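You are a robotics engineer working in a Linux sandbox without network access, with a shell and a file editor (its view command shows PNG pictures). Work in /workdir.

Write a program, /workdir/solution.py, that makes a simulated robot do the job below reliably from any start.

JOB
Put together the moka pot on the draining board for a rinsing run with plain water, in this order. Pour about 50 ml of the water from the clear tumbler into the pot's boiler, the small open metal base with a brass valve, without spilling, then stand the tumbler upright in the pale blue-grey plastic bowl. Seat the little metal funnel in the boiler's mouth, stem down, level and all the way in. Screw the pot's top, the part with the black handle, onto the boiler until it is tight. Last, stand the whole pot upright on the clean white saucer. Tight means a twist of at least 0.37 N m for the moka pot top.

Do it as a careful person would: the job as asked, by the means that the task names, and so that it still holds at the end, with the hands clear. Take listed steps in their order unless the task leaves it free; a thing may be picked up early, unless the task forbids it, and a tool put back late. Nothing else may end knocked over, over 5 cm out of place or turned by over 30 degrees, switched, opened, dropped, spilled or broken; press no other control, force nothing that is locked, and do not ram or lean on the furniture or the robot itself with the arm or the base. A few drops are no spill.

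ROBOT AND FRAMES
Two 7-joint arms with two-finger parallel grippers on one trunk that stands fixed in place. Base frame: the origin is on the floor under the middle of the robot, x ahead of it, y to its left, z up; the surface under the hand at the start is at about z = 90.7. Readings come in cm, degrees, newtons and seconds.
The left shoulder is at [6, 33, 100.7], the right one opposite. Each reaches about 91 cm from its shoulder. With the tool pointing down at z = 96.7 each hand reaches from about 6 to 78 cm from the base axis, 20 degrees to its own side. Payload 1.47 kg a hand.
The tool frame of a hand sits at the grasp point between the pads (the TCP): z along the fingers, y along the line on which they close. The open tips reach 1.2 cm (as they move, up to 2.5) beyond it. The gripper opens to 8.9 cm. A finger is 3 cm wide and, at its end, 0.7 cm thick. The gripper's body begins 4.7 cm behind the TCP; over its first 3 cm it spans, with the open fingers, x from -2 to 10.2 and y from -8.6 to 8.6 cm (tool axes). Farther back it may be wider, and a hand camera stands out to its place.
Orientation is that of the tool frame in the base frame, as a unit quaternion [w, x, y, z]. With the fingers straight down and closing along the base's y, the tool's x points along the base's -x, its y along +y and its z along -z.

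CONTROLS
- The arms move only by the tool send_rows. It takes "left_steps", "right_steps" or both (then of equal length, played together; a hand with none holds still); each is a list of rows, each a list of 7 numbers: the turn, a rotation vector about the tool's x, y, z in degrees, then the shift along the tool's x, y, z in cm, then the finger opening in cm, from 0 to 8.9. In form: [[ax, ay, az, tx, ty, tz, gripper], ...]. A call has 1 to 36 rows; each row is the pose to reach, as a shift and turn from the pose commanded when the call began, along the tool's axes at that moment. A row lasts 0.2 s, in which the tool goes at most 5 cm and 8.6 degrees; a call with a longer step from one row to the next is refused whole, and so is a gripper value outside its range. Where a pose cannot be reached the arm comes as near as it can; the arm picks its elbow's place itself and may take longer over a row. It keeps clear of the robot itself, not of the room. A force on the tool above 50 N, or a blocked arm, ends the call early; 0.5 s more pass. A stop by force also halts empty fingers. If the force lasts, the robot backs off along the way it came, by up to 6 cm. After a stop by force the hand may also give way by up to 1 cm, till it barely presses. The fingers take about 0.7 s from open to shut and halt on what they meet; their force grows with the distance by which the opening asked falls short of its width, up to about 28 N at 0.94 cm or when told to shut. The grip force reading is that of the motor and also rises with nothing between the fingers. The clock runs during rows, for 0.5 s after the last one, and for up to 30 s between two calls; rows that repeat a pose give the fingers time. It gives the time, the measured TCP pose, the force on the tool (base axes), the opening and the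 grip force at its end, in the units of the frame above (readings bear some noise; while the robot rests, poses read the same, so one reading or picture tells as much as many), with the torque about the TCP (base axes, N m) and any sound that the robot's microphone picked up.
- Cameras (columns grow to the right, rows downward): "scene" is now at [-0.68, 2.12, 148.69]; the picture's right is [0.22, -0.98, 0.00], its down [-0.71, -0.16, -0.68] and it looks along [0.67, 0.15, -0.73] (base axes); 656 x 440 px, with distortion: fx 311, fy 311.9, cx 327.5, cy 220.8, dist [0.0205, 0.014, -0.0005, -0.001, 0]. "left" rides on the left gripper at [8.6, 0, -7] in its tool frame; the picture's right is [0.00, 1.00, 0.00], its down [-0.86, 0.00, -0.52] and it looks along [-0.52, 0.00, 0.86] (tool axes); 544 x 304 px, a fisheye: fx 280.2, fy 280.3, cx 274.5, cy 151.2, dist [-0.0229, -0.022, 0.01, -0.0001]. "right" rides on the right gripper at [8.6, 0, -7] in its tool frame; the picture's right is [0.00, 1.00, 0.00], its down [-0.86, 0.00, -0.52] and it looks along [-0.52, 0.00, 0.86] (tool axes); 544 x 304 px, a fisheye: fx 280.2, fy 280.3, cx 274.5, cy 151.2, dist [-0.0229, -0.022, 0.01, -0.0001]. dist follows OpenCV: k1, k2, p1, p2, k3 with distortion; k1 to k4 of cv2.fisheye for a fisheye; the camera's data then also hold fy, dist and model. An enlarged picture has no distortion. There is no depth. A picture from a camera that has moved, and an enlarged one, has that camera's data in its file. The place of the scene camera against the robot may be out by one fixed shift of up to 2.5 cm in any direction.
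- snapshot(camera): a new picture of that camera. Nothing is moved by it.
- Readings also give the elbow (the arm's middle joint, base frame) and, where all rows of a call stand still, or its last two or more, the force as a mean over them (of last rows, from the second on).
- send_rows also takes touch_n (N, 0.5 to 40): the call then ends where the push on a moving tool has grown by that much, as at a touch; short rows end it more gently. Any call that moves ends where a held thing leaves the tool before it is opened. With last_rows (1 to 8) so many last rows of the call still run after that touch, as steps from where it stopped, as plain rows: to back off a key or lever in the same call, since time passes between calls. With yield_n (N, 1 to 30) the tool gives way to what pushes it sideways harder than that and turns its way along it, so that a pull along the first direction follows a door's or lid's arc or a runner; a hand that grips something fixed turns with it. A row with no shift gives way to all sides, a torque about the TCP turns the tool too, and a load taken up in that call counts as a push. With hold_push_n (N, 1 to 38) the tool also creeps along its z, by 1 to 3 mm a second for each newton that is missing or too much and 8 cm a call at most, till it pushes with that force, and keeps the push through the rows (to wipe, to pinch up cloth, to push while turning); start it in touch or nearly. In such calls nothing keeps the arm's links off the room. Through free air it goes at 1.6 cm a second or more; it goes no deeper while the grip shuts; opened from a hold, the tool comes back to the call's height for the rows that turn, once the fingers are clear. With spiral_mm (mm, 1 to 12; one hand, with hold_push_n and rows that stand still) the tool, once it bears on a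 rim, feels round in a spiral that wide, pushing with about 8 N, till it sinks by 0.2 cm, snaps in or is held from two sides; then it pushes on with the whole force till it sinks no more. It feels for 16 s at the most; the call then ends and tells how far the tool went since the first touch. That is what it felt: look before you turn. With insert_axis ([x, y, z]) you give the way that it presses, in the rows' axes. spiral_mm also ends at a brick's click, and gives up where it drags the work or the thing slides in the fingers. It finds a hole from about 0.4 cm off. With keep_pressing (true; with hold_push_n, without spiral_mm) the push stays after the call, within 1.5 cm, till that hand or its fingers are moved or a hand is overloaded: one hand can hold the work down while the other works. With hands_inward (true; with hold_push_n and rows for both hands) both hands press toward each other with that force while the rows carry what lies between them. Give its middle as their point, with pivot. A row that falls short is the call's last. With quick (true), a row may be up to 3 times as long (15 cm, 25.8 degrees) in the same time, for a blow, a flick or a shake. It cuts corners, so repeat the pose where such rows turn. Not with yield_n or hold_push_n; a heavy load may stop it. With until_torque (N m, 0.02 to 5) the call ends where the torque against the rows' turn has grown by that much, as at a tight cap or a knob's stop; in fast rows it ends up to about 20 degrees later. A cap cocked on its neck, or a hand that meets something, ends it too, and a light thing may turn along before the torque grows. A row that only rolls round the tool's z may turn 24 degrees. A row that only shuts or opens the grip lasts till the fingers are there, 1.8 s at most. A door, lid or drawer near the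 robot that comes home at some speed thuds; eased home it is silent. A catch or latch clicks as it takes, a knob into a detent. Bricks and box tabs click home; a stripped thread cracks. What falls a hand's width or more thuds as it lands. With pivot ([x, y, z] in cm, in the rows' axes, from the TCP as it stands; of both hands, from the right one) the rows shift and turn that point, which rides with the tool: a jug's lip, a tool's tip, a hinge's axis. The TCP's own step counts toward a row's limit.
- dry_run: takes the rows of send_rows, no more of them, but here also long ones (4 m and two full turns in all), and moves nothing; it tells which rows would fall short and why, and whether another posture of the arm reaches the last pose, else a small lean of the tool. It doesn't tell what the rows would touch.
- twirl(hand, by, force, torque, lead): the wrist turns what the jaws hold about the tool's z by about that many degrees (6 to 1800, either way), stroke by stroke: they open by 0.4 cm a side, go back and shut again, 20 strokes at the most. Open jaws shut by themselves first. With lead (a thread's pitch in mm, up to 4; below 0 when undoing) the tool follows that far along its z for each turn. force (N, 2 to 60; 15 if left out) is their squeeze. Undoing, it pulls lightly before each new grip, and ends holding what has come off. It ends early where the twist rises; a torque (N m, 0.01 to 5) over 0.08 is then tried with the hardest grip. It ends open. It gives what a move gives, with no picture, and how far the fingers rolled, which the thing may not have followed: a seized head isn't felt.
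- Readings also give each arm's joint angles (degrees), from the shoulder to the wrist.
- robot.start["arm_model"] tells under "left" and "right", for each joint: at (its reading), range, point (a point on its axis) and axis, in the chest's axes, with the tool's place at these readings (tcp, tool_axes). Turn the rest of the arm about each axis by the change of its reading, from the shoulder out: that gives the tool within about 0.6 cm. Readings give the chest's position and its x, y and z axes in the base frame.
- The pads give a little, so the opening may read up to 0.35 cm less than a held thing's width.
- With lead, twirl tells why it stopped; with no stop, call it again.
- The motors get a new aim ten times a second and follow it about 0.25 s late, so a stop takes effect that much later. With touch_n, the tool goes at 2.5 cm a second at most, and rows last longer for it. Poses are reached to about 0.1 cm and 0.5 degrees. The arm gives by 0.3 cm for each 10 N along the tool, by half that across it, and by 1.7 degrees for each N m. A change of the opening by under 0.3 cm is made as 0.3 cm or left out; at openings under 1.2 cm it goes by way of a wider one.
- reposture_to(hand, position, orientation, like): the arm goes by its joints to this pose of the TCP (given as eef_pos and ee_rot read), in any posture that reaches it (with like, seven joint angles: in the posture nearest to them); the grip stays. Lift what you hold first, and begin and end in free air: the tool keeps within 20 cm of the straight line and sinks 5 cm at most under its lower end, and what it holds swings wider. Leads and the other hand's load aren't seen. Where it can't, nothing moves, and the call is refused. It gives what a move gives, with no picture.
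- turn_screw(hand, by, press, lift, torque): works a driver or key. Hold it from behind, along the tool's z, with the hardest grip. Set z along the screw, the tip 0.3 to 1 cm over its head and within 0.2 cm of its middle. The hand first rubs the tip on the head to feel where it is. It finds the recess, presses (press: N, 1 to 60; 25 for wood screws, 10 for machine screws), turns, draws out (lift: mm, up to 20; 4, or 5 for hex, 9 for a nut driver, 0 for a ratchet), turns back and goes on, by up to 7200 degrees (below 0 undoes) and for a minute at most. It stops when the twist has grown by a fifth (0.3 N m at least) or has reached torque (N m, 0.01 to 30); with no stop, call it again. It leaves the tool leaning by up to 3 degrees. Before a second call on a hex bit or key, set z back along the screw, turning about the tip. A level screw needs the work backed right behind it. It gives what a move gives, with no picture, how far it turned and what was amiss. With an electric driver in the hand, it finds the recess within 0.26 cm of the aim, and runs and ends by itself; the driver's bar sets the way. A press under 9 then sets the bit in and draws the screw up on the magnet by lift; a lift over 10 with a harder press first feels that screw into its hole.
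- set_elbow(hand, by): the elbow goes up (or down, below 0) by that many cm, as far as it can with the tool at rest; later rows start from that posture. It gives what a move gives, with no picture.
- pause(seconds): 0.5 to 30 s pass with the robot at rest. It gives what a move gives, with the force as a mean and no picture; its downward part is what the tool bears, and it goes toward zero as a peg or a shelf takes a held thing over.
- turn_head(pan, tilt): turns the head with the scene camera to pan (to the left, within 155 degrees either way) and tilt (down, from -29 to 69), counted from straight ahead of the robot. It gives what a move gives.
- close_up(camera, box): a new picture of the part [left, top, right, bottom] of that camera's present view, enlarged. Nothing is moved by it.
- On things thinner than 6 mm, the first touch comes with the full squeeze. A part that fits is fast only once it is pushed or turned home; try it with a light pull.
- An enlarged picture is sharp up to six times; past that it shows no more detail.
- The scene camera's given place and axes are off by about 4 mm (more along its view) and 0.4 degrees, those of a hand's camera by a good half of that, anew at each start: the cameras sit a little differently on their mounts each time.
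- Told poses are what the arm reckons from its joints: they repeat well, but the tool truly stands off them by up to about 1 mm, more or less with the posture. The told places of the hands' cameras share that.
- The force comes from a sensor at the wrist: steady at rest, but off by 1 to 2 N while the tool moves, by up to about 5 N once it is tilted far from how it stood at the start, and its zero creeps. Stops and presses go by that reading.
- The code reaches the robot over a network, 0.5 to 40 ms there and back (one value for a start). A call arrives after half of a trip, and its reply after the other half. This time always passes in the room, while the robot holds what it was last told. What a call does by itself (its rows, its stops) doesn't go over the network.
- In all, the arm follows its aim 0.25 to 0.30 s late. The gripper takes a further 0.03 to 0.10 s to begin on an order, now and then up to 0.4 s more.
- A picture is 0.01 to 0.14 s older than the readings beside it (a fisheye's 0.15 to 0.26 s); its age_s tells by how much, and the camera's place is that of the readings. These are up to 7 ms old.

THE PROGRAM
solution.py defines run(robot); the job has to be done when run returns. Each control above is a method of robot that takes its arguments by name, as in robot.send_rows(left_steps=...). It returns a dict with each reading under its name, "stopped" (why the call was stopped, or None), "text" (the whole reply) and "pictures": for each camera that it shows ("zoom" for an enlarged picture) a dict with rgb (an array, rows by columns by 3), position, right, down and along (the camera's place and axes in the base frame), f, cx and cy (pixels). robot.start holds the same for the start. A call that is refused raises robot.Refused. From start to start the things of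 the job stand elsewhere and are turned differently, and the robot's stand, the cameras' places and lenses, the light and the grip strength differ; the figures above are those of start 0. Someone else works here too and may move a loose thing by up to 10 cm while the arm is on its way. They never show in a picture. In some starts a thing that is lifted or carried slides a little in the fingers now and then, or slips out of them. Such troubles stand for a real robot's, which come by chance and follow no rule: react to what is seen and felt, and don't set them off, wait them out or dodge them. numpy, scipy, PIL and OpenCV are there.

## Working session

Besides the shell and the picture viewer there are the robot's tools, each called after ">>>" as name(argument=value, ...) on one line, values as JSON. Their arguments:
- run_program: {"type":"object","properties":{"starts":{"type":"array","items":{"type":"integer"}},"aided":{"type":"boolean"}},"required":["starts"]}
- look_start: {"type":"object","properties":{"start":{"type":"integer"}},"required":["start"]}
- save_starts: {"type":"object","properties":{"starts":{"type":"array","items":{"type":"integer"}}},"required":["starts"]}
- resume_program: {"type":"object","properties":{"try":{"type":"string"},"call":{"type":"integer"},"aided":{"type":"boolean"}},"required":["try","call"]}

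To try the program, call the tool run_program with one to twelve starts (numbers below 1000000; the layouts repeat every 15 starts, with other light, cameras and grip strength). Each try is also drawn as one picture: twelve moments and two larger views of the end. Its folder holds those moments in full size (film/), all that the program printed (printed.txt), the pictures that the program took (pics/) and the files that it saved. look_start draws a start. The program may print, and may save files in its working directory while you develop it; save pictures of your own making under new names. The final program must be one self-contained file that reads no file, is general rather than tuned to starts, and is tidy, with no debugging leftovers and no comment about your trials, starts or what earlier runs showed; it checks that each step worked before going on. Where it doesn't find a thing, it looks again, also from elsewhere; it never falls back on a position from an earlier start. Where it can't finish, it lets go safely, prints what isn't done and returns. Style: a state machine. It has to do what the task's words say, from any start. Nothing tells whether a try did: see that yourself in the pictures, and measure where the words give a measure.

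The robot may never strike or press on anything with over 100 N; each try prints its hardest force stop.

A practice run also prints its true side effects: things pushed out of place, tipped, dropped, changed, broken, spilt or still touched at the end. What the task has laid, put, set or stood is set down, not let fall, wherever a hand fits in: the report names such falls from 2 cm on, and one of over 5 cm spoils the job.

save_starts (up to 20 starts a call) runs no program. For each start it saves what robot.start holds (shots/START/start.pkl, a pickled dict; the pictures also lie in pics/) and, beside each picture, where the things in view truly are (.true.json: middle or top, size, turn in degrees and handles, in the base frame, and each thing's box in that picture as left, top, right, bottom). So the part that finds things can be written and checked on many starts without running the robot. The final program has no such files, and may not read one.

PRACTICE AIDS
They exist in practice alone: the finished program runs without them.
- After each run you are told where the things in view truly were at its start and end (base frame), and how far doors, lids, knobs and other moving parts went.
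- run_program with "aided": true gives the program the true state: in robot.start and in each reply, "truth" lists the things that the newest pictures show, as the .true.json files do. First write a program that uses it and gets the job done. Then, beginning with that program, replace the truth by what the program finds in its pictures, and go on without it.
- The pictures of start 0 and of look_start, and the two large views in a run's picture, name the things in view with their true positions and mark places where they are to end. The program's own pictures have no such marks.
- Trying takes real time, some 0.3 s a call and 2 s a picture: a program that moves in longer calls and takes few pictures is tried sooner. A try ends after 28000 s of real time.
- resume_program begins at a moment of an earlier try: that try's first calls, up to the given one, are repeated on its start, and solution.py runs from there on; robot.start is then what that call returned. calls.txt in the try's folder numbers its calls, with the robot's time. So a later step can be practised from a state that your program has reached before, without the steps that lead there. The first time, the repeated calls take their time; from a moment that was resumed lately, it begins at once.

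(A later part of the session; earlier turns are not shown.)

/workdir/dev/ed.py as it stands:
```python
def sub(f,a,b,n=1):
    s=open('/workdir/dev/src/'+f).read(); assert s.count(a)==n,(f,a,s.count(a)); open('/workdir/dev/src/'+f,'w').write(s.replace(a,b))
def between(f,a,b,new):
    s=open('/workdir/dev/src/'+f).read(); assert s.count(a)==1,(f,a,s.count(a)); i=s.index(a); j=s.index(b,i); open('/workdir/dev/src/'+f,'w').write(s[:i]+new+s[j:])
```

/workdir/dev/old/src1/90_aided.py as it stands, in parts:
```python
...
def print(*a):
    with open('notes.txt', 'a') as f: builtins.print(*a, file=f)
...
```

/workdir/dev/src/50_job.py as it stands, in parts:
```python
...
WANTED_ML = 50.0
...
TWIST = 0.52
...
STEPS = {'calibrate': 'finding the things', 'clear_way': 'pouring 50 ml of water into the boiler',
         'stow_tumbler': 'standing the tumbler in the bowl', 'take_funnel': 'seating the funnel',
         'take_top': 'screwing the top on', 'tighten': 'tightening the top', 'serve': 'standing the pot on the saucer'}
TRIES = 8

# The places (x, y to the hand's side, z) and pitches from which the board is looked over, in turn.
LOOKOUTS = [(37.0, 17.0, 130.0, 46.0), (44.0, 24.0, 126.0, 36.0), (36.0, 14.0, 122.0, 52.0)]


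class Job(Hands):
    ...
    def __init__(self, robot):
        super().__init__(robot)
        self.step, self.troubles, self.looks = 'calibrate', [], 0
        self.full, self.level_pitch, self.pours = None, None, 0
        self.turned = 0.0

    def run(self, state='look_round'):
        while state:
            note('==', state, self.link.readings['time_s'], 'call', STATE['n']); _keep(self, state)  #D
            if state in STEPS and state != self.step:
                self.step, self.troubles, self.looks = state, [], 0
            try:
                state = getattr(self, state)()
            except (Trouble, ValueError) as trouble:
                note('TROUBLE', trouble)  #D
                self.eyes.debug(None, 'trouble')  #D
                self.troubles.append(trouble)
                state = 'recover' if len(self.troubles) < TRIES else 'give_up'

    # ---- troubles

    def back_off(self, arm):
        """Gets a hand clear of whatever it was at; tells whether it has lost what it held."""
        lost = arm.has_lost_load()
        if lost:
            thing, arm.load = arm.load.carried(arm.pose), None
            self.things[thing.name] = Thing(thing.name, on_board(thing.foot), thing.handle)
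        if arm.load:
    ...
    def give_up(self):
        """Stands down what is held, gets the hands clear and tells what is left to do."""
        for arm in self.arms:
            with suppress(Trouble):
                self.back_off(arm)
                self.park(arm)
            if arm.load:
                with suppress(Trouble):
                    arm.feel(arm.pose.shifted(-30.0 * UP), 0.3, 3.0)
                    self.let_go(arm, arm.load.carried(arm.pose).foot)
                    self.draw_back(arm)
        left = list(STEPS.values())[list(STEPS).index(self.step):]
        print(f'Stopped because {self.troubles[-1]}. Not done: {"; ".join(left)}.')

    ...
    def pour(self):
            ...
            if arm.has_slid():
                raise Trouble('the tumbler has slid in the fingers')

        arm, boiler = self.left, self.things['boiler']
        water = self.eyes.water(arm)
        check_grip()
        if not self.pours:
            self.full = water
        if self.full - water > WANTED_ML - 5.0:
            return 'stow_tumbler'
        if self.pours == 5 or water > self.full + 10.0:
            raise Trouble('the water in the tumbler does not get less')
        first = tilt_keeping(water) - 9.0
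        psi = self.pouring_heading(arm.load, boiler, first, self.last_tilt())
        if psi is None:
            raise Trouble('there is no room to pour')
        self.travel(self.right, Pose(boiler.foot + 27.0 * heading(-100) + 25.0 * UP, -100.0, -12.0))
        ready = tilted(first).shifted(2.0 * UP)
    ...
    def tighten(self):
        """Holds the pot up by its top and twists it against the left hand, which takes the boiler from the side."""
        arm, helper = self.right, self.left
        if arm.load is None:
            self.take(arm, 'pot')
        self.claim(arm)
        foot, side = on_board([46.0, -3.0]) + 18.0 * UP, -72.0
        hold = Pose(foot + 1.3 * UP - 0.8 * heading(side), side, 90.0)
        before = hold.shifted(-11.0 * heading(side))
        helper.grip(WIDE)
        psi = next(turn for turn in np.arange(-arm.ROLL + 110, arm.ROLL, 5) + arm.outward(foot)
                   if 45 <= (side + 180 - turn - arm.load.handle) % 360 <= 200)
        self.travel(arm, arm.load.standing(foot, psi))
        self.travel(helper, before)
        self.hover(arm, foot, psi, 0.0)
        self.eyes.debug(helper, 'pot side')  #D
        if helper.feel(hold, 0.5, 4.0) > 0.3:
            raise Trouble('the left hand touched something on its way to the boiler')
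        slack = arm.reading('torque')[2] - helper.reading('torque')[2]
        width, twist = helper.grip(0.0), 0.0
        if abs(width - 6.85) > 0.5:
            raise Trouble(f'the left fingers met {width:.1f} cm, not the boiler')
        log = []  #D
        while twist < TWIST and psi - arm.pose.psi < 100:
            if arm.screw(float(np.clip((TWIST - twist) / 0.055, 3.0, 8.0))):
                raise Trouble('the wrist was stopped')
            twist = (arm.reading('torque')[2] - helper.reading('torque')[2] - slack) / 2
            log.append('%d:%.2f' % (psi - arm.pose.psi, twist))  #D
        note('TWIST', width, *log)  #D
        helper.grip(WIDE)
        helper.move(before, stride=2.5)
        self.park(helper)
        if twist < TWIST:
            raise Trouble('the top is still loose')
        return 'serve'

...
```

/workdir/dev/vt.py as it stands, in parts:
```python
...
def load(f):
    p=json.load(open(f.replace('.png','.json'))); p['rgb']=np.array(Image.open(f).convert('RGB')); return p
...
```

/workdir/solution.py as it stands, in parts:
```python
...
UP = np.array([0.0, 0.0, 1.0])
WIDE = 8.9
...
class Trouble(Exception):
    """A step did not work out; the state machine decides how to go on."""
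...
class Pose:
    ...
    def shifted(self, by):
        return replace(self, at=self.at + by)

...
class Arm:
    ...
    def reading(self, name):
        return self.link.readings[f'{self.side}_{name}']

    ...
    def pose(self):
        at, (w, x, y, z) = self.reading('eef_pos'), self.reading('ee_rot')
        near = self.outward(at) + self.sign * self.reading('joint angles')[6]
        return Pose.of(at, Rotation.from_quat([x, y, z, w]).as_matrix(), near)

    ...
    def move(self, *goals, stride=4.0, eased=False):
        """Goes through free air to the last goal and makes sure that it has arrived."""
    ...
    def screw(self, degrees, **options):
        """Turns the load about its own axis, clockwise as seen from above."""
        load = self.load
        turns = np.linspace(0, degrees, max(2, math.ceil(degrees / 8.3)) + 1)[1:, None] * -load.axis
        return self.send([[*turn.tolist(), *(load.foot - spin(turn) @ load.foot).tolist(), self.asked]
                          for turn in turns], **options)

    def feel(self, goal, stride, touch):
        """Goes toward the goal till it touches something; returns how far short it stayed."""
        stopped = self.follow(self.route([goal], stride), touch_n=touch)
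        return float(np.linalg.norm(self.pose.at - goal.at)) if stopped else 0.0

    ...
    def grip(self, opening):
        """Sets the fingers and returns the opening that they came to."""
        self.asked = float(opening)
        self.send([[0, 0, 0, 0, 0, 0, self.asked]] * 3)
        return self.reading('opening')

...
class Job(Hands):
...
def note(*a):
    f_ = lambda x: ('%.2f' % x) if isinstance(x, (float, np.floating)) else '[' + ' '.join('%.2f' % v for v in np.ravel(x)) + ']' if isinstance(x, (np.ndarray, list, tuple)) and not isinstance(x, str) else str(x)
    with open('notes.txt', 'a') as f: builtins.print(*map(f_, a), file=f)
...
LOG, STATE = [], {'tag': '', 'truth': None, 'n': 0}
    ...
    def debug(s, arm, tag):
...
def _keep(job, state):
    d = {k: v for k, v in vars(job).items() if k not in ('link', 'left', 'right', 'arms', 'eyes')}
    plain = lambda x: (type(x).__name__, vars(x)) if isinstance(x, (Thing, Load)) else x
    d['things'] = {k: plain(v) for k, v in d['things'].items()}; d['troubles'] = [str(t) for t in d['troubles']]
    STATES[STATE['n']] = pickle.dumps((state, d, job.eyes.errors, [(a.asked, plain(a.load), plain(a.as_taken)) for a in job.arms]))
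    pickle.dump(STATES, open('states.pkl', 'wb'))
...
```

```bash
cd /workdir/dev; cat src/40_hands.py; grep -n "while " src/[0-5]*.py; cat ed.py
```

```text
# ---------------------------------------------------------------- planning and handling

@dataclass(frozen=True)
class Hold:
    """How a thing is taken: the TCP's height over its foot, and the openings before, asked and expected."""
    height: float
    before: float
    asked: float
    width: float


FROM_ABOVE = {'boiler': Hold(6.6, 7.2, 4.3, 4.95), 'base': Hold(6.6, 7.2, 4.3, 4.95),
              'funnel': Hold(6.55, 7.0, 0.0, 4.6), 'tumbler': Hold(7.8, WIDE, 0.0, 7.85),
              'top': Hold(6.0, WIDE, 0.0, 7.1), 'pot': Hold(6.0 + TOP_SEAT, WIDE, 0.0, 7.1)}

# The tumbler is poured from a grip that comes in aslant and stays a little short of its axis.
FROM_SIDE = Hold(3.5, WIDE, 0.0, 7.45)
SIDE_PITCH, SIDE_SHORT = 66.0, 1.05

# The left hand's headings in that grip, counted from straight out from its shoulder, at which its wrist stays bent.
SIDE_TURNS = np.arange(-120, -14, 5)

# Where the fingers pinch a fallen thing: how far up its axis, and where that point then is in the tool frame.
PINCH = {'funnel': (5.0, np.array([-0.7, 0.0, 1.9])), 'top': (6.9, np.array([0.7, 0.0, 1.5]))}


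class Hands:
    """Both arms, what they know of the things on the board, and the moves that all steps share."""

    def __init__(self, robot):
        self.link = Link(robot)
        self.left, self.right = self.arms = Arm(self.link, 'left'), Arm(self.link, 'right')
        self.eyes = Eyes(self.link)
        self.things = {}

    def holder(self, name):
        return next((arm for arm in self.arms if arm.load and arm.load.name == name), None)

    def besides(self, *names):
        return [thing for name, thing in self.things.items() if name not in names and not self.holder(name)]

    def sits_in(self, name, other):
        return not self.holder(name) and apart(self.things[name].foot, self.things[other].foot) < 2.0

    # ---- choosing poses

    def merit(self, arm, poses, balls, *ignored, least=0.4):
        """How good poses are: None if out of reach or too tight, else the more room the better."""
        if not arm.reaches(*poses):
            return None
        room = clearance(poses, balls, self.besides(*ignored))
        return min(room, 3.0) - 0.4 * intrusion(poses, balls) if room >= least else None

    @staticmethod
    def backed_off(pose):
        """Where an open hand comes from and goes back to."""
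        return pose.shifted(-8.0 * heading(pose.psi) + 4.0 * UP if pose.pitch > 40 else 7.0 * UP)

    def way_in(self, pose):
        return [self.backed_off(pose), *steps(self.backed_off(pose), [pose], 2.5)]

    def grasp_fallen(self, arm, thing):
        """A grasp across a thing that lies, from which the hand sets it upright by leaning forward."""
        outward = arm.outward(thing.foot)
        psi = turned = outward + wrap(bearing(thing.axis) - outward)
        if thing.handle is not None:
            roll = wrap(thing.handle - psi)
            turned += math.copysign(18.0, roll * (110.0 - abs(roll)))
        height, point = PINCH[thing.name]
        axes = spin(swing(UP, thing.axis)) @ Pose(thing.foot, turned, 62.0).axes
        grasp = Pose.of(thing.foot, axes, psi).placing(point, thing.foot + height * thing.axis)
        merit = self.merit(arm, [grasp], hand_balls(FROM_ABOVE[thing.name].before), thing.name, least=-0.8)
        return None if merit is None else grasp

    def grasp_from_above(self, arm, thing, pitch=0.0):
        if thing.lies:
            return self.grasp_fallen(arm, thing)
        hold = FROM_ABOVE[thing.name]
        at = thing.foot + hold.height * UP
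        outward = arm.outward(at)
        if thing.handle is None:
            headings = np.arange(-150, 151, 15) + outward
        else:
            headings = [outward + wrap(thing.handle + turn - outward) for turn in (180, 0, 144, 216, 36, -36)]
        under = [other.name for other in self.besides() if apart(other.foot, thing.foot) < 2.0]
        options = []
        for psi in headings:
            grasp = Pose(at, psi, pitch)
            merit = self.merit(arm, [grasp], hand_balls(hold.before), thing.name, *under)
            if merit is not None:
                spout_ahead = thing.handle is not None and abs(wrap(psi - thing.handle)) > 170
                options.append((merit + spout_ahead - abs(psi - outward) / 200, grasp))
        return best(options)

    @staticmethod
    def side_pose(foot, psi):
        return Pose(foot + FROM_SIDE.height * UP - SIDE_SHORT * heading(psi), psi, SIDE_PITCH)

    def grasp_from_side(self, thing, least=0.4):
        options = []
        for turn in SIDE_TURNS:
            grasp = self.side_pose(thing.foot, self.left.outward(thing.foot) + turn)
            merit = self.merit(self.left, self.way_in(grasp), hand_balls(WIDE), thing.name, least=least)
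            if merit is not None:
                options.append((merit - abs(turn + 50) / 60, grasp))
        return best(options)

    def placement(self, arm, load, foot, *ignored):
        """The best pose in which the arm stands a load upright at foot, or None."""
        options, balls = [], hand_balls(WIDE) + load.balls()
        for turn in arm.sign * SIDE_TURNS if load.aslant else range(-150, 151, 15):
            pose = load.standing(foot, arm.outward(foot) + turn)
            merit = self.merit(arm, self.way_in(pose), balls, *ignored)
            if merit is not None:
                options.append((merit - abs(pose.psi - arm.pose.psi) / 100, pose))
        return best(options)

    def workable(self, thing):
        """Whether both hands can work on a thing there, with room for the top's handle to go round."""
        above = thing.foot + 15.0 * UP
        return (all(arm.reaches(Pose(above, arm.outward(above))) for arm in self.arms)
                and apart(thing.foot, self.things['bowl'].foot) > 15.0)

    def free_spot(self, name, liked, fits, roomy=6.0):
        """A place within the span of the things, near the liked one, at which the named thing fits its purpose."""
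        radius, spots = SIZE[name][0], []
        span = np.array([other.foot[:2] + way * (SIZE[other.name][0] - radius)
                         for other in self.things.values() for way in (-1, 1)])
        for x in np.arange(span[:, 0].min(), span[:, 0].max() + 0.1):
            for y in np.arange(span[:, 1].max(), span[:, 1].min() - 0.1, -1.0):
                foot = on_board([x, y])
                ball = [Pose(foot, 0.0)], [(0, 0, 0, radius)]
                room = clearance(*ball, self.besides(name))
                if room > 2.0 and not intrusion(*ball):
                    spots.append((min(room, roomy) - apart(foot, liked) / 4, foot))
        for _, foot in sorted(spots, key=lambda spot: -spot[0])[:400]:
            if fits(replace(self.things[name], foot=foot)):
                return foot
        return None

    # ---- moving about

    def travel(self, arm, goal):
        """Goes to the goal, as high as the things in between ask for."""
        start, balls, things = arm.pose, arm.balls(), self.besides()
        for z in np.arange(101.5, 135.0):
            ends = start.raised_to(z), goal.raised_to(z)
            way = [arm.leaned(pose) for pose in [ends[0], *steps(ends[0], ends[1:], 2.0)]]
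            if clearance(way, balls, things) >= (1.2 if arm.load else 2.0):
                break
        arm.raise_elbow()
        try:
            arm.move(*ends, goal, stride=2.5 if arm.load else 4.5, eased=arm.load is not None)
        except Short:
            arm.move(arm.pose.raised_to(z), ends[0], stride=2.5, eased=True)
            raise
        arm.raise_elbow()
        if arm.load is None:
            arm.unwind()

    def park(self, arm):
        """Empties a hand and sends it off to its side."""
        if arm.load:
            self.set_aside(arm)
        at = np.array([30.0, arm.sign * 50.0, 122.0])
        if apart(arm.pose.at, at) > 1.0:
            self.travel(arm, Pose(at, -arm.sign * 10.0))

    def claim(self, arm):
        """Sends the other hand out of the way."""
        self.park(self.left if arm is self.right else self.right)

    # ---- looking

    @staticmethod
    def viewpoint(thing, psi):
        """A pose over a thing from which the hand's camera sees it past the fingers."""
        radius, height = SIZE[thing.name]
        if thing.lies:
            middle = on_board(thing.foot + 0.6 * height * thing.axis)
            return Pose(middle + (8.0 + 2 * radius) * UP - 3.5 * heading(psi), psi, 22.0)
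        return Pose(thing.foot + height * thing.axis + (4.0 + 1.5 * radius) * UP - 3.5 * heading(psi), psi)

    def study(self, arm, name, view=None):
        """Measures a thing from the pose view(thing), and follows it if it has been moved; returns that pose."""
        self.claim(arm)
        for _ in range(4):
            known = self.things[name]
            pose = view(known) if view else self.viewpoint(known, arm.outward(known.foot))
            if pose is None:
                raise Trouble(f'the {arm.side} hand cannot get at the {name}')
            self.travel(arm, pose)
            seen = self.eyes.measure(arm, known, self.besides(name))
            if seen is None:
                raise Lost(f'the {name} is not where it was')
            self.things[name] = seen
            if apart(seen.foot, known.foot) < 1.2 and Rotation.from_matrix(seen.axes.T @ known.axes).magnitude() < 0.28:
                return pose
        raise Trouble(f'the {name} is seen at ever new places')

    def confirm(self, arm, name):
        if not self.eyes.still_there(arm, self.things[name], self.besides(name)):
            raise Trouble(f'the {name} has been moved')

    # ---- taking and putting

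    def close_on(self, arm, name, grasp, hold):
        """Feels its way to the grasp and shuts the fingers on the thing."""
        if not self.things[name].lies:
            self.confirm(arm, name)
        if arm.feel(grasp, 0.5, 4.0) > 0.3:
            raise Trouble(f'the hand touched something on its way to the {name}')
        arm.move(grasp)
        self.eyes.debug(arm, 'at grasp')  #D
        width = arm.grip(hold.asked)
        if abs(width - hold.width) > 0.35:
            arm.grip(hold.before)
            raise Trouble(f'the fingers met {width:.1f} cm, not the {name}')
        arm.take_up(self.things[name])

    def lift(self, arm, by=1.5):
        arm.move(arm.pose.shifted(by * UP), stride=0.6, eased=True)
        self.eyes.debug(arm, 'lifted')  #D

    def take(self, arm, name, pitch=0.0):
        """Picks a thing up from above."""
        def view(thing):
            grasp = self.grasp_from_above(arm, thing, pitch)
            return grasp and self.viewpoint(thing, grasp.psi)

        hold = FROM_ABOVE[name]
        arm.grip(hold.before)
        psi = self.study(arm, name, view).psi
        thing = self.things[name]
        if thing.handle is not None:
            psi += wrap(10 * (thing.handle - psi)) / 10
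        grasp = self.grasp_fallen(arm, thing) if thing.lies else Pose(thing.foot + hold.height * UP, psi, pitch)
        if grasp is None:
            raise Trouble(f'the {arm.side} hand cannot get at the {name}')
        arm.move(grasp.shifted(-4.5 * grasp.axes[:, 2]), stride=2.5)
        self.close_on(arm, name, grasp, hold)
        self.lift(arm)

    def handy(self, name):
        """A hand that can pick a thing up, the right one if it can; a part of the pot in the way is moved first."""
        thing = self.things[name]
        for arm in (self.right, self.left):
            if self.grasp_from_above(arm, thing):
                return arm
        other = min(self.besides(name, 'bowl', 'saucer', 'tumbler'), key=lambda other: apart(other.foot, thing.foot))
        if apart(other.foot, thing.foot) > 12.0:
            raise Trouble(f'no hand can get at the {name}')
        self.shift(other.name, other.foot, lambda moved: apart(moved.foot, thing.foot) > 13.0 and self.workable(moved))
        return self.handy(name)

    def take_for(self, arm, name, target, pitches):
        """Picks a thing up, with the hand leaning as far as it must to stand it on the target later."""
        thing, foot = self.things[name], self.things[target].foot
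        for pitch in pitches:
            grasp = self.grasp_from_above(arm, thing, pitch)
            if grasp and self.placement(arm, Load.of(thing, grasp, 0.0), foot + 5.0 * UP, name, target):
                return self.take(arm, name, pitch)
        raise Trouble(f'the {name} cannot be brought to the {target}')

    def hover(self, arm, foot, psi, height):
        """Brings the load over foot, however it sits in the fingers now; returns the pose that stands it there."""
        arm.move(arm.load.standing(foot + height * UP, psi), stride=1.5, eased=True)
        self.eyes.check_load(arm)
        pose = arm.load.standing(foot, psi)
        arm.move(pose.shifted(height * UP), stride=1.0)
        self.eyes.debug(arm, 'hover')  #D
        return pose

    def let_go(self, arm, foot):
        """Opens the fingers and notes that the load now stands at foot."""
        load, arm.load = arm.load, None
        self.things[load.name] = Thing(load.name, foot, load.carried(arm.pose).handle)
        arm.grip(FROM_ABOVE[load.name].before)

    def draw_back(self, arm):
        """Takes an open hand off what it has stood down."""
        pose = self.backed_off(arm.pose)
        arm.move(pose, pose.shifted(6.0 * UP * (pose.pitch > 40)), stride=2.0)

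    def stand(self, arm, foot, psi, on=None):
        """Lowers the load from just above till it rests at foot, and takes the hand off it."""
        pose = self.hover(arm, foot, psi, 2.2)
        if on:
            self.confirm(arm, on)
        short = arm.feel(pose.shifted(-1.0 * UP), 0.12, 2.0)
        note('lower', arm.load.name, short - 1.0)  #D
        if not 0.3 < short < (1.9 if on else 3.0):
            raise Trouble(f'the {arm.load.name} did not come to rest where it should')
        self.let_go(arm, foot)
        self.draw_back(arm)

    def put(self, arm, foot):
        psi = (self.placement(arm, arm.load, foot) or arm.pose).psi
        self.travel(arm, arm.load.standing(foot + 2.2 * UP, psi))
        self.stand(arm, foot, psi)

    def set_aside(self, arm):
        """Stands the load down on the board, near where it was taken."""
        name = arm.load.name
        self.claim(arm)
        foot = self.free_spot(name, self.things[name].foot,
                              lambda moved: self.placement(arm, arm.load, moved.foot), roomy=3.0)
        if foot is None:
            raise Trouble(f'there is no free place for the {name}')
        self.put(arm, foot)

    def stand_up(self, name):
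        """Sets a thing upright if it has fallen over."""
        if self.things[name].lies:
            arm = self.holder(name) or self.handy(name)
            if arm.load is None:
                self.take(arm, name)
                self.travel(arm, Pose(arm.pose.at + 12.0 * UP, arm.outward(arm.pose.at) - arm.sign * 50.0))
            self.set_aside(arm)

    def shift(self, name, liked, fits):
        """Stands a thing at a free place that suits better, with a hand that reaches both."""
        for pitch in (0.0, 12.0, 24.0):
            for arm in self.arms:
                if not self.grasp_from_above(arm, self.things[name], pitch):
                    continue
                foot = self.free_spot(name, liked,
                                      lambda moved: fits(moved) and self.grasp_from_above(arm, moved, pitch))
                if foot is not None:
                    note('SHIFT', name, arm.side, pitch, self.things[name].foot, foot)  #D
                    if arm.load:
                        self.set_aside(arm)
                        return self.shift(name, liked, fits)
                    self.take(arm, name, pitch)
                    return self.put(arm, foot)
        raise Trouble(f'the {name} cannot be stood where the hands can work on it')
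src/10_motion.py:396:        """Rubs round in a widening spiral while it pushes lightly, so that a close fit can slip home."""
src/50_job.py:30:        while state:
src/50_job.py:195:        """Tips the tumbler once, as far as should leave the right amount, while the right hand watches the boiler."""
src/50_job.py:438:        while twist < TWIST and psi - arm.pose.psi < 100:
def sub(f,a,b,n=1):
    s=open('/workdir/dev/src/'+f).read(); assert s.count(a)==n,(f,a,s.count(a)); open('/workdir/dev/src/'+f,'w').write(s.replace(a,b))
def between(f,a,b,new):
    s=open('/workdir/dev/src/'+f).read(); assert s.count(a)==1,(f,a,s.count(a)); i=s.index(a); j=s.index(b,i); open('/workdir/dev/src/'+f,'w').write(s[:i]+new+s[j:])
```

```bash
cd /workdir/dev; cp -r src src_v9; python3 - <<'E'
from ed import *
between('50_job.py','    def run(self, state=','    # ---- troubles','''    def run(self, state='look_round'):
        while state and len(self.troubles) < TRIES:
            note('==', state, self.link.readings['time_s'], 'call', STATE['n']); _keep(self, state)  #D
            if state in STEPS and state != self.step:
                self.step, self.troubles, self.looks = state, [], 0
            try:
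                state = getattr(self, state)()
            except SETBACKS as trouble:
                self.eyes.debug(None, 'trouble')  #D
                print(f'Trouble in {STEPS[self.step]}: {trouble}.')
                self.troubles.append(trouble)
                state = 'recover'
        if state:
            self.give_up()
        else:
            print(f'Done: {self.poured:.0f} ml poured, funnel seated, top tight at {self.twist:.2f} N m, pot on the saucer.')

''')
sub('50_job.py','''            print(f'Done: {self.poured:.0f} ml poured, funnel seated, top tight at {self.twist:.2f} N m, pot on the saucer.')
''','''            print(f'Done, with {self.poured:.0f} ml of water in the pot and its top tightened to {self.twist:.2f} N m.')
''')
sub('50_job.py','TRIES = 8\n','TRIES = 8\n\n# What a state may fail with; a ValueError comes from a fit that finds no answer.\nSETBACKS = (Trouble, ValueError)\n')
sub('50_job.py','with suppress(Trouble):','with suppress(*SETBACKS):',2)
sub('50_job.py','''        self.turned = 0.0

    def run''','''        self.poured = self.turned = self.twist = 0.0

    def run''')
sub('50_job.py','''        print(f'Stopped because {self.troubles[-1]}. Not done: {"; ".join(left)}.')''','''        print(f'Stopped. Not done: {"; ".join(left)}.')''')
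sub('50_job.py','''        if self.full - water > WANTED_ML - 5.0:
''','''        self.poured = self.full - water
        if self.poured > WANTED_ML - 5.0:
''')
between('50_job.py','        width, twist = helper.grip(0.0), 0.0','        helper.grip(WIDE)\n        helper.move(before, stride=2.5)','''        width, self.twist = helper.grip(0.0), 0.0
        if abs(width - 6.85) > 0.5:
            raise Trouble(f'the left fingers met {width:.1f} cm, not the boiler')
        log = []  #D
        for _ in range(34):
            if arm.screw(float(np.clip((TWIST - self.twist) / 0.055, 3.0, 8.0))):
                raise Trouble('the wrist was stopped')
            self.twist = (arm.reading('torque')[2] - helper.reading('torque')[2] - slack) / 2
            log.append('%d:%.2f' % (psi - arm.pose.psi, self.twist))  #D
            if self.twist >= TWIST or psi - arm.pose.psi >= 100:
                break
        note('TWIST', width, *log)  #D
''')
sub('50_job.py','        if twist < TWIST:\n','        if self.twist < TWIST:\n')
sub('40_hands.py','''        short = arm.feel(pose.shifted(-1.0 * UP), 0.12, 2.0)
        note('lower', arm.load.name, short - 1.0)  #D
        if not 0.3 < short < (1.9 if on else 3.0):
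''','''        early = arm.feel(pose.shifted(-1.8 * UP), 0.12, 2.0) - 1.8
        note('lower', arm.load.name, early)  #D
        if not (-0.7 < early < 0.9 if on else -1.5 < early < 2.0):
''')
E
bash final.sh; grep -n "debug\|note\|STATE\|truth\|open(" /workdir/solution.py; tail -8 /workdir/solution.py; sed -n '/^class Job/,/# ---- finding things/p' /workdir/solution.py; cat src/35_eyes.py
```

```text
1832 solution.py
1299:        """Opens the fingers and notes that the load now stands at foot."""
        if apart(self.things['saucer'].foot, self.things['pot'].foot) > 1.5:
            raise Trouble('the pot does not stand in the middle of the saucer')
        self.park(arm)
        return None


def run(robot):
    Job(robot).run()
class Job(Hands):
    """The state machine: each state does one thing, checks it and returns the next state."""

    def __init__(self, robot):
        super().__init__(robot)
        self.step, self.troubles, self.looks = 'calibrate', [], 0
        self.full, self.level_pitch, self.pours = None, None, 0
        self.poured = self.turned = self.twist = 0.0

    def run(self, state='look_round'):
        while state and len(self.troubles) < TRIES:
            if state in STEPS and state != self.step:
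                self.step, self.troubles, self.looks = state, [], 0
            try:
                state = getattr(self, state)()
            except SETBACKS as trouble:
                print(f'Trouble in {STEPS[self.step]}: {trouble}.')
                self.troubles.append(trouble)
                state = 'recover'
        if state:
            self.give_up()
        else:
            print(f'Done, with {self.poured:.0f} ml of water in the pot and its top tightened to {self.twist:.2f} N m.')

    # ---- troubles

    def back_off(self, arm):
        """Gets a hand clear of whatever it was at; tells whether it has lost what it held."""
        lost = arm.has_lost_load()
        if lost:
            thing, arm.load = arm.load.carried(arm.pose), None
            self.things[thing.name] = Thing(thing.name, on_board(thing.foot), thing.handle)
        if arm.load:
            pose = arm.pose.raised_to(min(arm.pose.at[2] + 5.0, 108.0))
            arm.move(pose, replace(arm.load.standing(pose.at, pose.psi), at=pose.at), stride=1.5, eased=True)
        elif arm.pose.at[2] < 112.0:
            arm.grip(min(arm.reading('opening') + 2.0, WIDE))
            self.draw_back(arm)
        return lost

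    def recover(self):
        """Tries the step again: at once after a first small trouble, else after a new look at everything."""
        lost = any([self.back_off(arm) for arm in self.arms]) or isinstance(self.troubles[-1], Lost)
        if self.step != 'calibrate' and len(self.troubles) == 1 and not lost:
            return self.step
        for arm in sorted(self.arms, key=lambda arm: arm.load is not None):
            self.park(arm)
        return 'look_round'

    def give_up(self):
        """Stands down what is held, gets the hands clear and tells what is left to do."""
        for arm in self.arms:
            with suppress(*SETBACKS):
                self.back_off(arm)
                self.park(arm)
            if arm.load:
                with suppress(*SETBACKS):
                    arm.feel(arm.pose.shifted(-30.0 * UP), 0.3, 3.0)
                    self.let_go(arm, arm.load.carried(arm.pose).foot)
                    self.draw_back(arm)
        left = list(STEPS.values())[list(STEPS).index(self.step):]
        print(f'Stopped. Not done: {"; ".join(left)}.')

    # ---- finding things


# ---------------------------------------------------------------- finding things

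@dataclass
class Sighting:
    """A fit of a thing's outline, how good it is, the axes of the tool and the camera's ray to the outline."""
    thing: Thing
    quality: float
    tool_axes: np.ndarray
    ray: np.ndarray

    def at_height(self, z):
        foot = self.thing.foot
        return replace(self.thing, foot=foot + self.ray * (z - foot[2]) / self.ray[2])


class Eyes:
    """Finds and measures things with the hands' cameras."""
    FIELD = np.array([31.0, -42.0]), np.array([83.0, 47.0])
    LEAST = {'bowl': 0.5, 'saucer': 0.42, 'tumbler': 0.38, 'pot': 0.66, 'top': 0.66,
             'base': 0.55, 'boiler': 0.62, 'funnel': 0.66}

    # How far each held thing is likely to move in the fingers: ahead, sideways, down (cm) and about them (degrees).
    PLAY = {'tumbler': (0.5, 0.1, 0.5, 2.0, 5.0, 0.01), 'top': (0.15, 0.1, 0.4, 5.0, 2.0, 1.0),
            'funnel': (0.2, 0.1, 0.3, 4.0, 3.0, 0.01)}
    PLAY.update(pot=PLAY['top'], boiler=PLAY['funnel'], base=PLAY['funnel'])

    def __init__(self, link):
        self.link = link
        self.errors = {'left': np.zeros(3), 'right': np.zeros(3)}

    def develop(self, arm, data):
        """The picture with the camera's place put right and the hand's own fingers blanked."""
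        pose, half = arm.pose, arm.reading('opening') / 2
        picture = Picture(data, pose.axes @ self.errors[arm.side])
        tip = 2.7 - 1.3 * (2 * half / WIDE) ** 3
        for side in (-1, 1):
            corners = [(x, side * (half + y), z) for x in (-1.65, 1.65)
                       for y, z in ((-0.2, tip), (1.0, tip), (-0.2, -4.0), (3.5, -4.0), (1.9, -1.0))]
            picture.hide(pose.at + np.array(corners) @ pose.axes.T)
        return picture

    def look(self, arm):
        self.link('pause', seconds=0.5)
        return self.develop(arm, self.link('snapshot', camera=arm.side)['pictures'][arm.side])

    def enlarge(self, arm, middle, half):
        half = float(np.clip(half, 45, 150))
        u, v = np.clip(middle, half, [543 - half, 303 - half]).tolist()
        reply = self.link('close_up', camera=arm.side, box=[u - half, v - half, u + half, v + half])
        return self.develop(arm, reply['pictures']['zoom'])

    def overview(self, arm):
        """Pictures of all that the camera sees: enlarged, and plain with what lies behind the fingers filled in."""
        arm.grip(0.0)
        behind = self.look(arm)
        arm.grip(WIDE)
        whole = self.look(arm)
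        whole.rgb = np.where(np.isnan(whole.rgb), behind.rgb, whole.rgb)
        return [self.enlarge(arm, (u, 110), 110) for u in (172, 372)] + [whole]

    @staticmethod
    def rule_out(scores, low, cell, name, others):
        """Clears the places of a likeness map at which the thing would stand in another."""
        places = np.asarray(low) + cell * np.indices(scores.shape).transpose(1, 2, 0)
        for other in others:
            scores[np.linalg.norm(places - other.foot[:2], axis=-1) < SIZE[name][0] + SIZE[other.name][0] - 2.0] = 0
        return places

    def survey(self, views, names, known):
        """Those of the named things that show in the overviews; one seen before counts more near its last place."""
        (low, high), cell, found = self.FIELD, 0.14, {}
        for name in (name for name in self.LEAST if name in names):
            maps = [likeness(view, SIGNS[name], low, high, on_board([0, 0])[2], cell) for view in views]
            leeway = cv2.getStructuringElement(cv2.MORPH_ELLIPSE, (9, 9))
            scores = cv2.blur(np.mean([cv2.dilate(scores, leeway) for scores in maps], axis=0), (3, 3))
            places = self.rule_out(scores, low, cell, name, found.values())
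            if name in known:
                scores -= 0.15 * (np.linalg.norm(places - known[name].foot[:2], axis=-1) > 12.0)
            score, place = peak(scores, low, cell)
            note('survey', name, score, place)  #D
            if score > self.LEAST[name]:
                foot = on_board(place)
                found[name] = Thing(name, foot, handle_heading([view[2] for view in views], foot, name))
        return found

    def fallen(self, pictures, name, known, within, others):
        """How a thing lies on its side near its known place, if it has one; None if it isn't seen so."""
        pictures = copy.deepcopy(pictures)
        for x, y, radius, z in (column for other in others for column in other.columns()):
            ring = on_board([x, y]) + Ring('edge', 0.72 * radius, 0.0).points(16)[0]
            for picture in pictures:
                picture.hide(np.vstack([ring, ring * [1, 1, 0] + z * UP]))
        low, high = self.FIELD
        if known:
            middle = (known.foot + 4.0 * known.axis)[:2]
            low, high = np.clip([middle - within, middle + within], low, high)
        score, thing = find_lying(pictures, name, low, high)
        note('lying', name, score, thing.foot, bearing(thing.axis), thing.handle)  #D
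        return thing if score > (0.25 if len(pictures) > 1 else 0.5) else None

    def spot(self, picture, known, others, within):
        """Where a thing shows best near its known place, or None."""
        cell, low = 0.12, known.foot[:2] - within
        scores = np.max([likeness([picture], SIGNS[known.name], low, low + 2 * within, known.foot[2] + off, cell)
                         for off in (-0.25, 0.0, 0.25)], axis=0)
        nearby = [other for other in others if apart(other.foot, known.foot) > 2.5]
        places = self.rule_out(scores, low, cell, known.name, nearby)
        scores -= 0.1 * (np.linalg.norm(places - known.foot[:2], axis=-1) > 1.5)
        score, place = peak(scores, low, cell)
        note('spot', known.name, score, place - known.foot[:2])  #D
        return known.foot + on_board(place) - on_board(known.foot) if score > self.LEAST[known.name] else None

    def still_there(self, arm, known, others):
        picture, spread = self.look(arm), [0.15, 0.15, 0.1, 0.01, 0.01, 0.01]
        quality = trace(picture, OUTLINE[known.name], known.foot, known.axes, spread, 0.25)[2]
        note('outline', known.name, quality)  #D
        if quality > (0.38 if known.name == 'saucer' else 0.55):
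            return True
        foot = self.spot(picture, known, others, 11.0)
        return foot is not None and apart(foot, known.foot) < 1.0

    def sight(self, arm, known, others):
        """Fits a thing's outline in an enlarged picture; None if it isn't seen."""
        picture, name = self.look(arm), known.name
        foot = self.spot(picture, known, others, 11.0)
        if foot is None:
            return None
        ring = OUTLINE[name][0]
        outline = picture.pixels(foot + replace(ring, radius=ring.radius + 1.0).points(24)[0])
        zoom = self.enlarge(arm, (outline.min(0) + outline.max(0)) / 2, np.ptp(outline, axis=0).max() / 2)
        handle = handle_heading([picture], foot, name)
        spread = [0.3, 0.3, 0.3, 0.01, 0.01, 0.01 if handle is None else 5.0]
        leeway = 0.015 if self.errors[arm.side].any() else 0.075
        fitted, axes, quality = narrow_down(zoom, OUTLINE[name], foot, spin((handle or 0.0) * UP), spread, leeway)
        note('fit', name, quality, fitted - foot)  #D
        if quality < 0.25 or abs(fitted[2] - foot[2]) > 1.5:
            return None
        ray = fitted + ring.height * UP - zoom.eye
        return Sighting(Thing(name, fitted, None if handle is None else bearing(axes[:, 0])), quality,
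                        arm.pose.axes, ray / np.linalg.norm(ray))

    def measure(self, arm, known, others):
        """Where a thing is exactly; None if it isn't seen."""
        if known.lies:
            return self.fallen([self.look(arm)], known.name, known, 10.0, others)
        sighting = self.sight(arm, known, others)
        if sighting is None:
            return None
        return sighting.at_height(known.foot[2] + on_board(sighting.thing.foot)[2] - on_board(known.foot)[2])

    def calibrate(self, arm, sightings):
        """Works out how far a camera sits off its told place, from sightings of one thing from opposite sides."""
        def misses(unknown):
            offs = [seen.thing.foot + seen.tool_axes @ unknown[:3] - on_board(unknown[3:]) for seen in sightings]
            return np.concatenate([off - 0.85 * (off @ seen.ray) * seen.ray for off, seen in zip(offs, sightings)])

        error = self.errors[arm.side] + least_squares(misses, [0, 0, 0, *sightings[0].thing.foot[:2]]).x[:3]
        note('calibrated', arm.side, error)  #D
        if np.linalg.norm(error[:2]) > 0.9:
            raise Trouble(f'the {sightings[0].thing.name} is seen at two places')
        self.errors[arm.side] = error

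    def check_load(self, arm):
        """Measures how the load sits in the fingers now; returns the picture, its foot and axis, or None if unseen."""
        picture, pose, load = self.look(arm), arm.pose, arm.load
        rings = (OUTLINE if load.aslant and load.name != 'tumbler' else HELD)[load.name]
        play, frame = np.array(self.PLAY[load.name]), pose.axes @ FLIP
        inside = picture.in_frame(pose.at, frame)
        believed = FLIP @ load.foot, spin(swing(UP, FLIP @ load.axis)) @ spin((load.handle or 0.0) * UP)
        foot, axes, quality = trace(inside, rings, *believed, play / 2, 0.1)
        searches = [(1, 0.03)] if load.name == 'tumbler' and not load.aslant else [(1, 0.03), (3, 0.12)]
        for times, gain in searches:
            fit = trace(inside, rings, *search(inside, rings, *believed, times * play), play / 2, 0.1)
            note('held', load.name, times, 'q', [quality, fit[2]], 'low', fit[0] + rings[-1].height * fit[1][:, 2] - believed[0] - rings[-1].height * believed[1][:, 2], 'turn', swing(believed[1][:, 2], fit[1][:, 2]))  #D
            if fit[2] > quality + gain:
                foot, axes, quality = fit
            if quality > 0.35:
                break
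        else:
            return None
        axis = FLIP @ axes[:, 2] if np.linalg.norm(swing(FLIP @ axes[:, 2], load.axis)) > 2.0 else load.axis
        height = rings[-1].height
        arm.load = replace(load, axis=axis, foot=FLIP @ (foot + height * axes[:, 2]) - height * axis)
        return picture, pose.at + frame @ foot, frame @ axes[:, 2]

    def water(self, arm):
        """The water in the upright tumbler in the hand, in ml."""
        for _ in range(2):
            self.link('pause', seconds=1.0)
            seen = self.check_load(arm)
            level = seen and water_level(*seen)
            if level:
                return volume_at(level)
        raise Trouble('no water can be seen in the tumbler')
```

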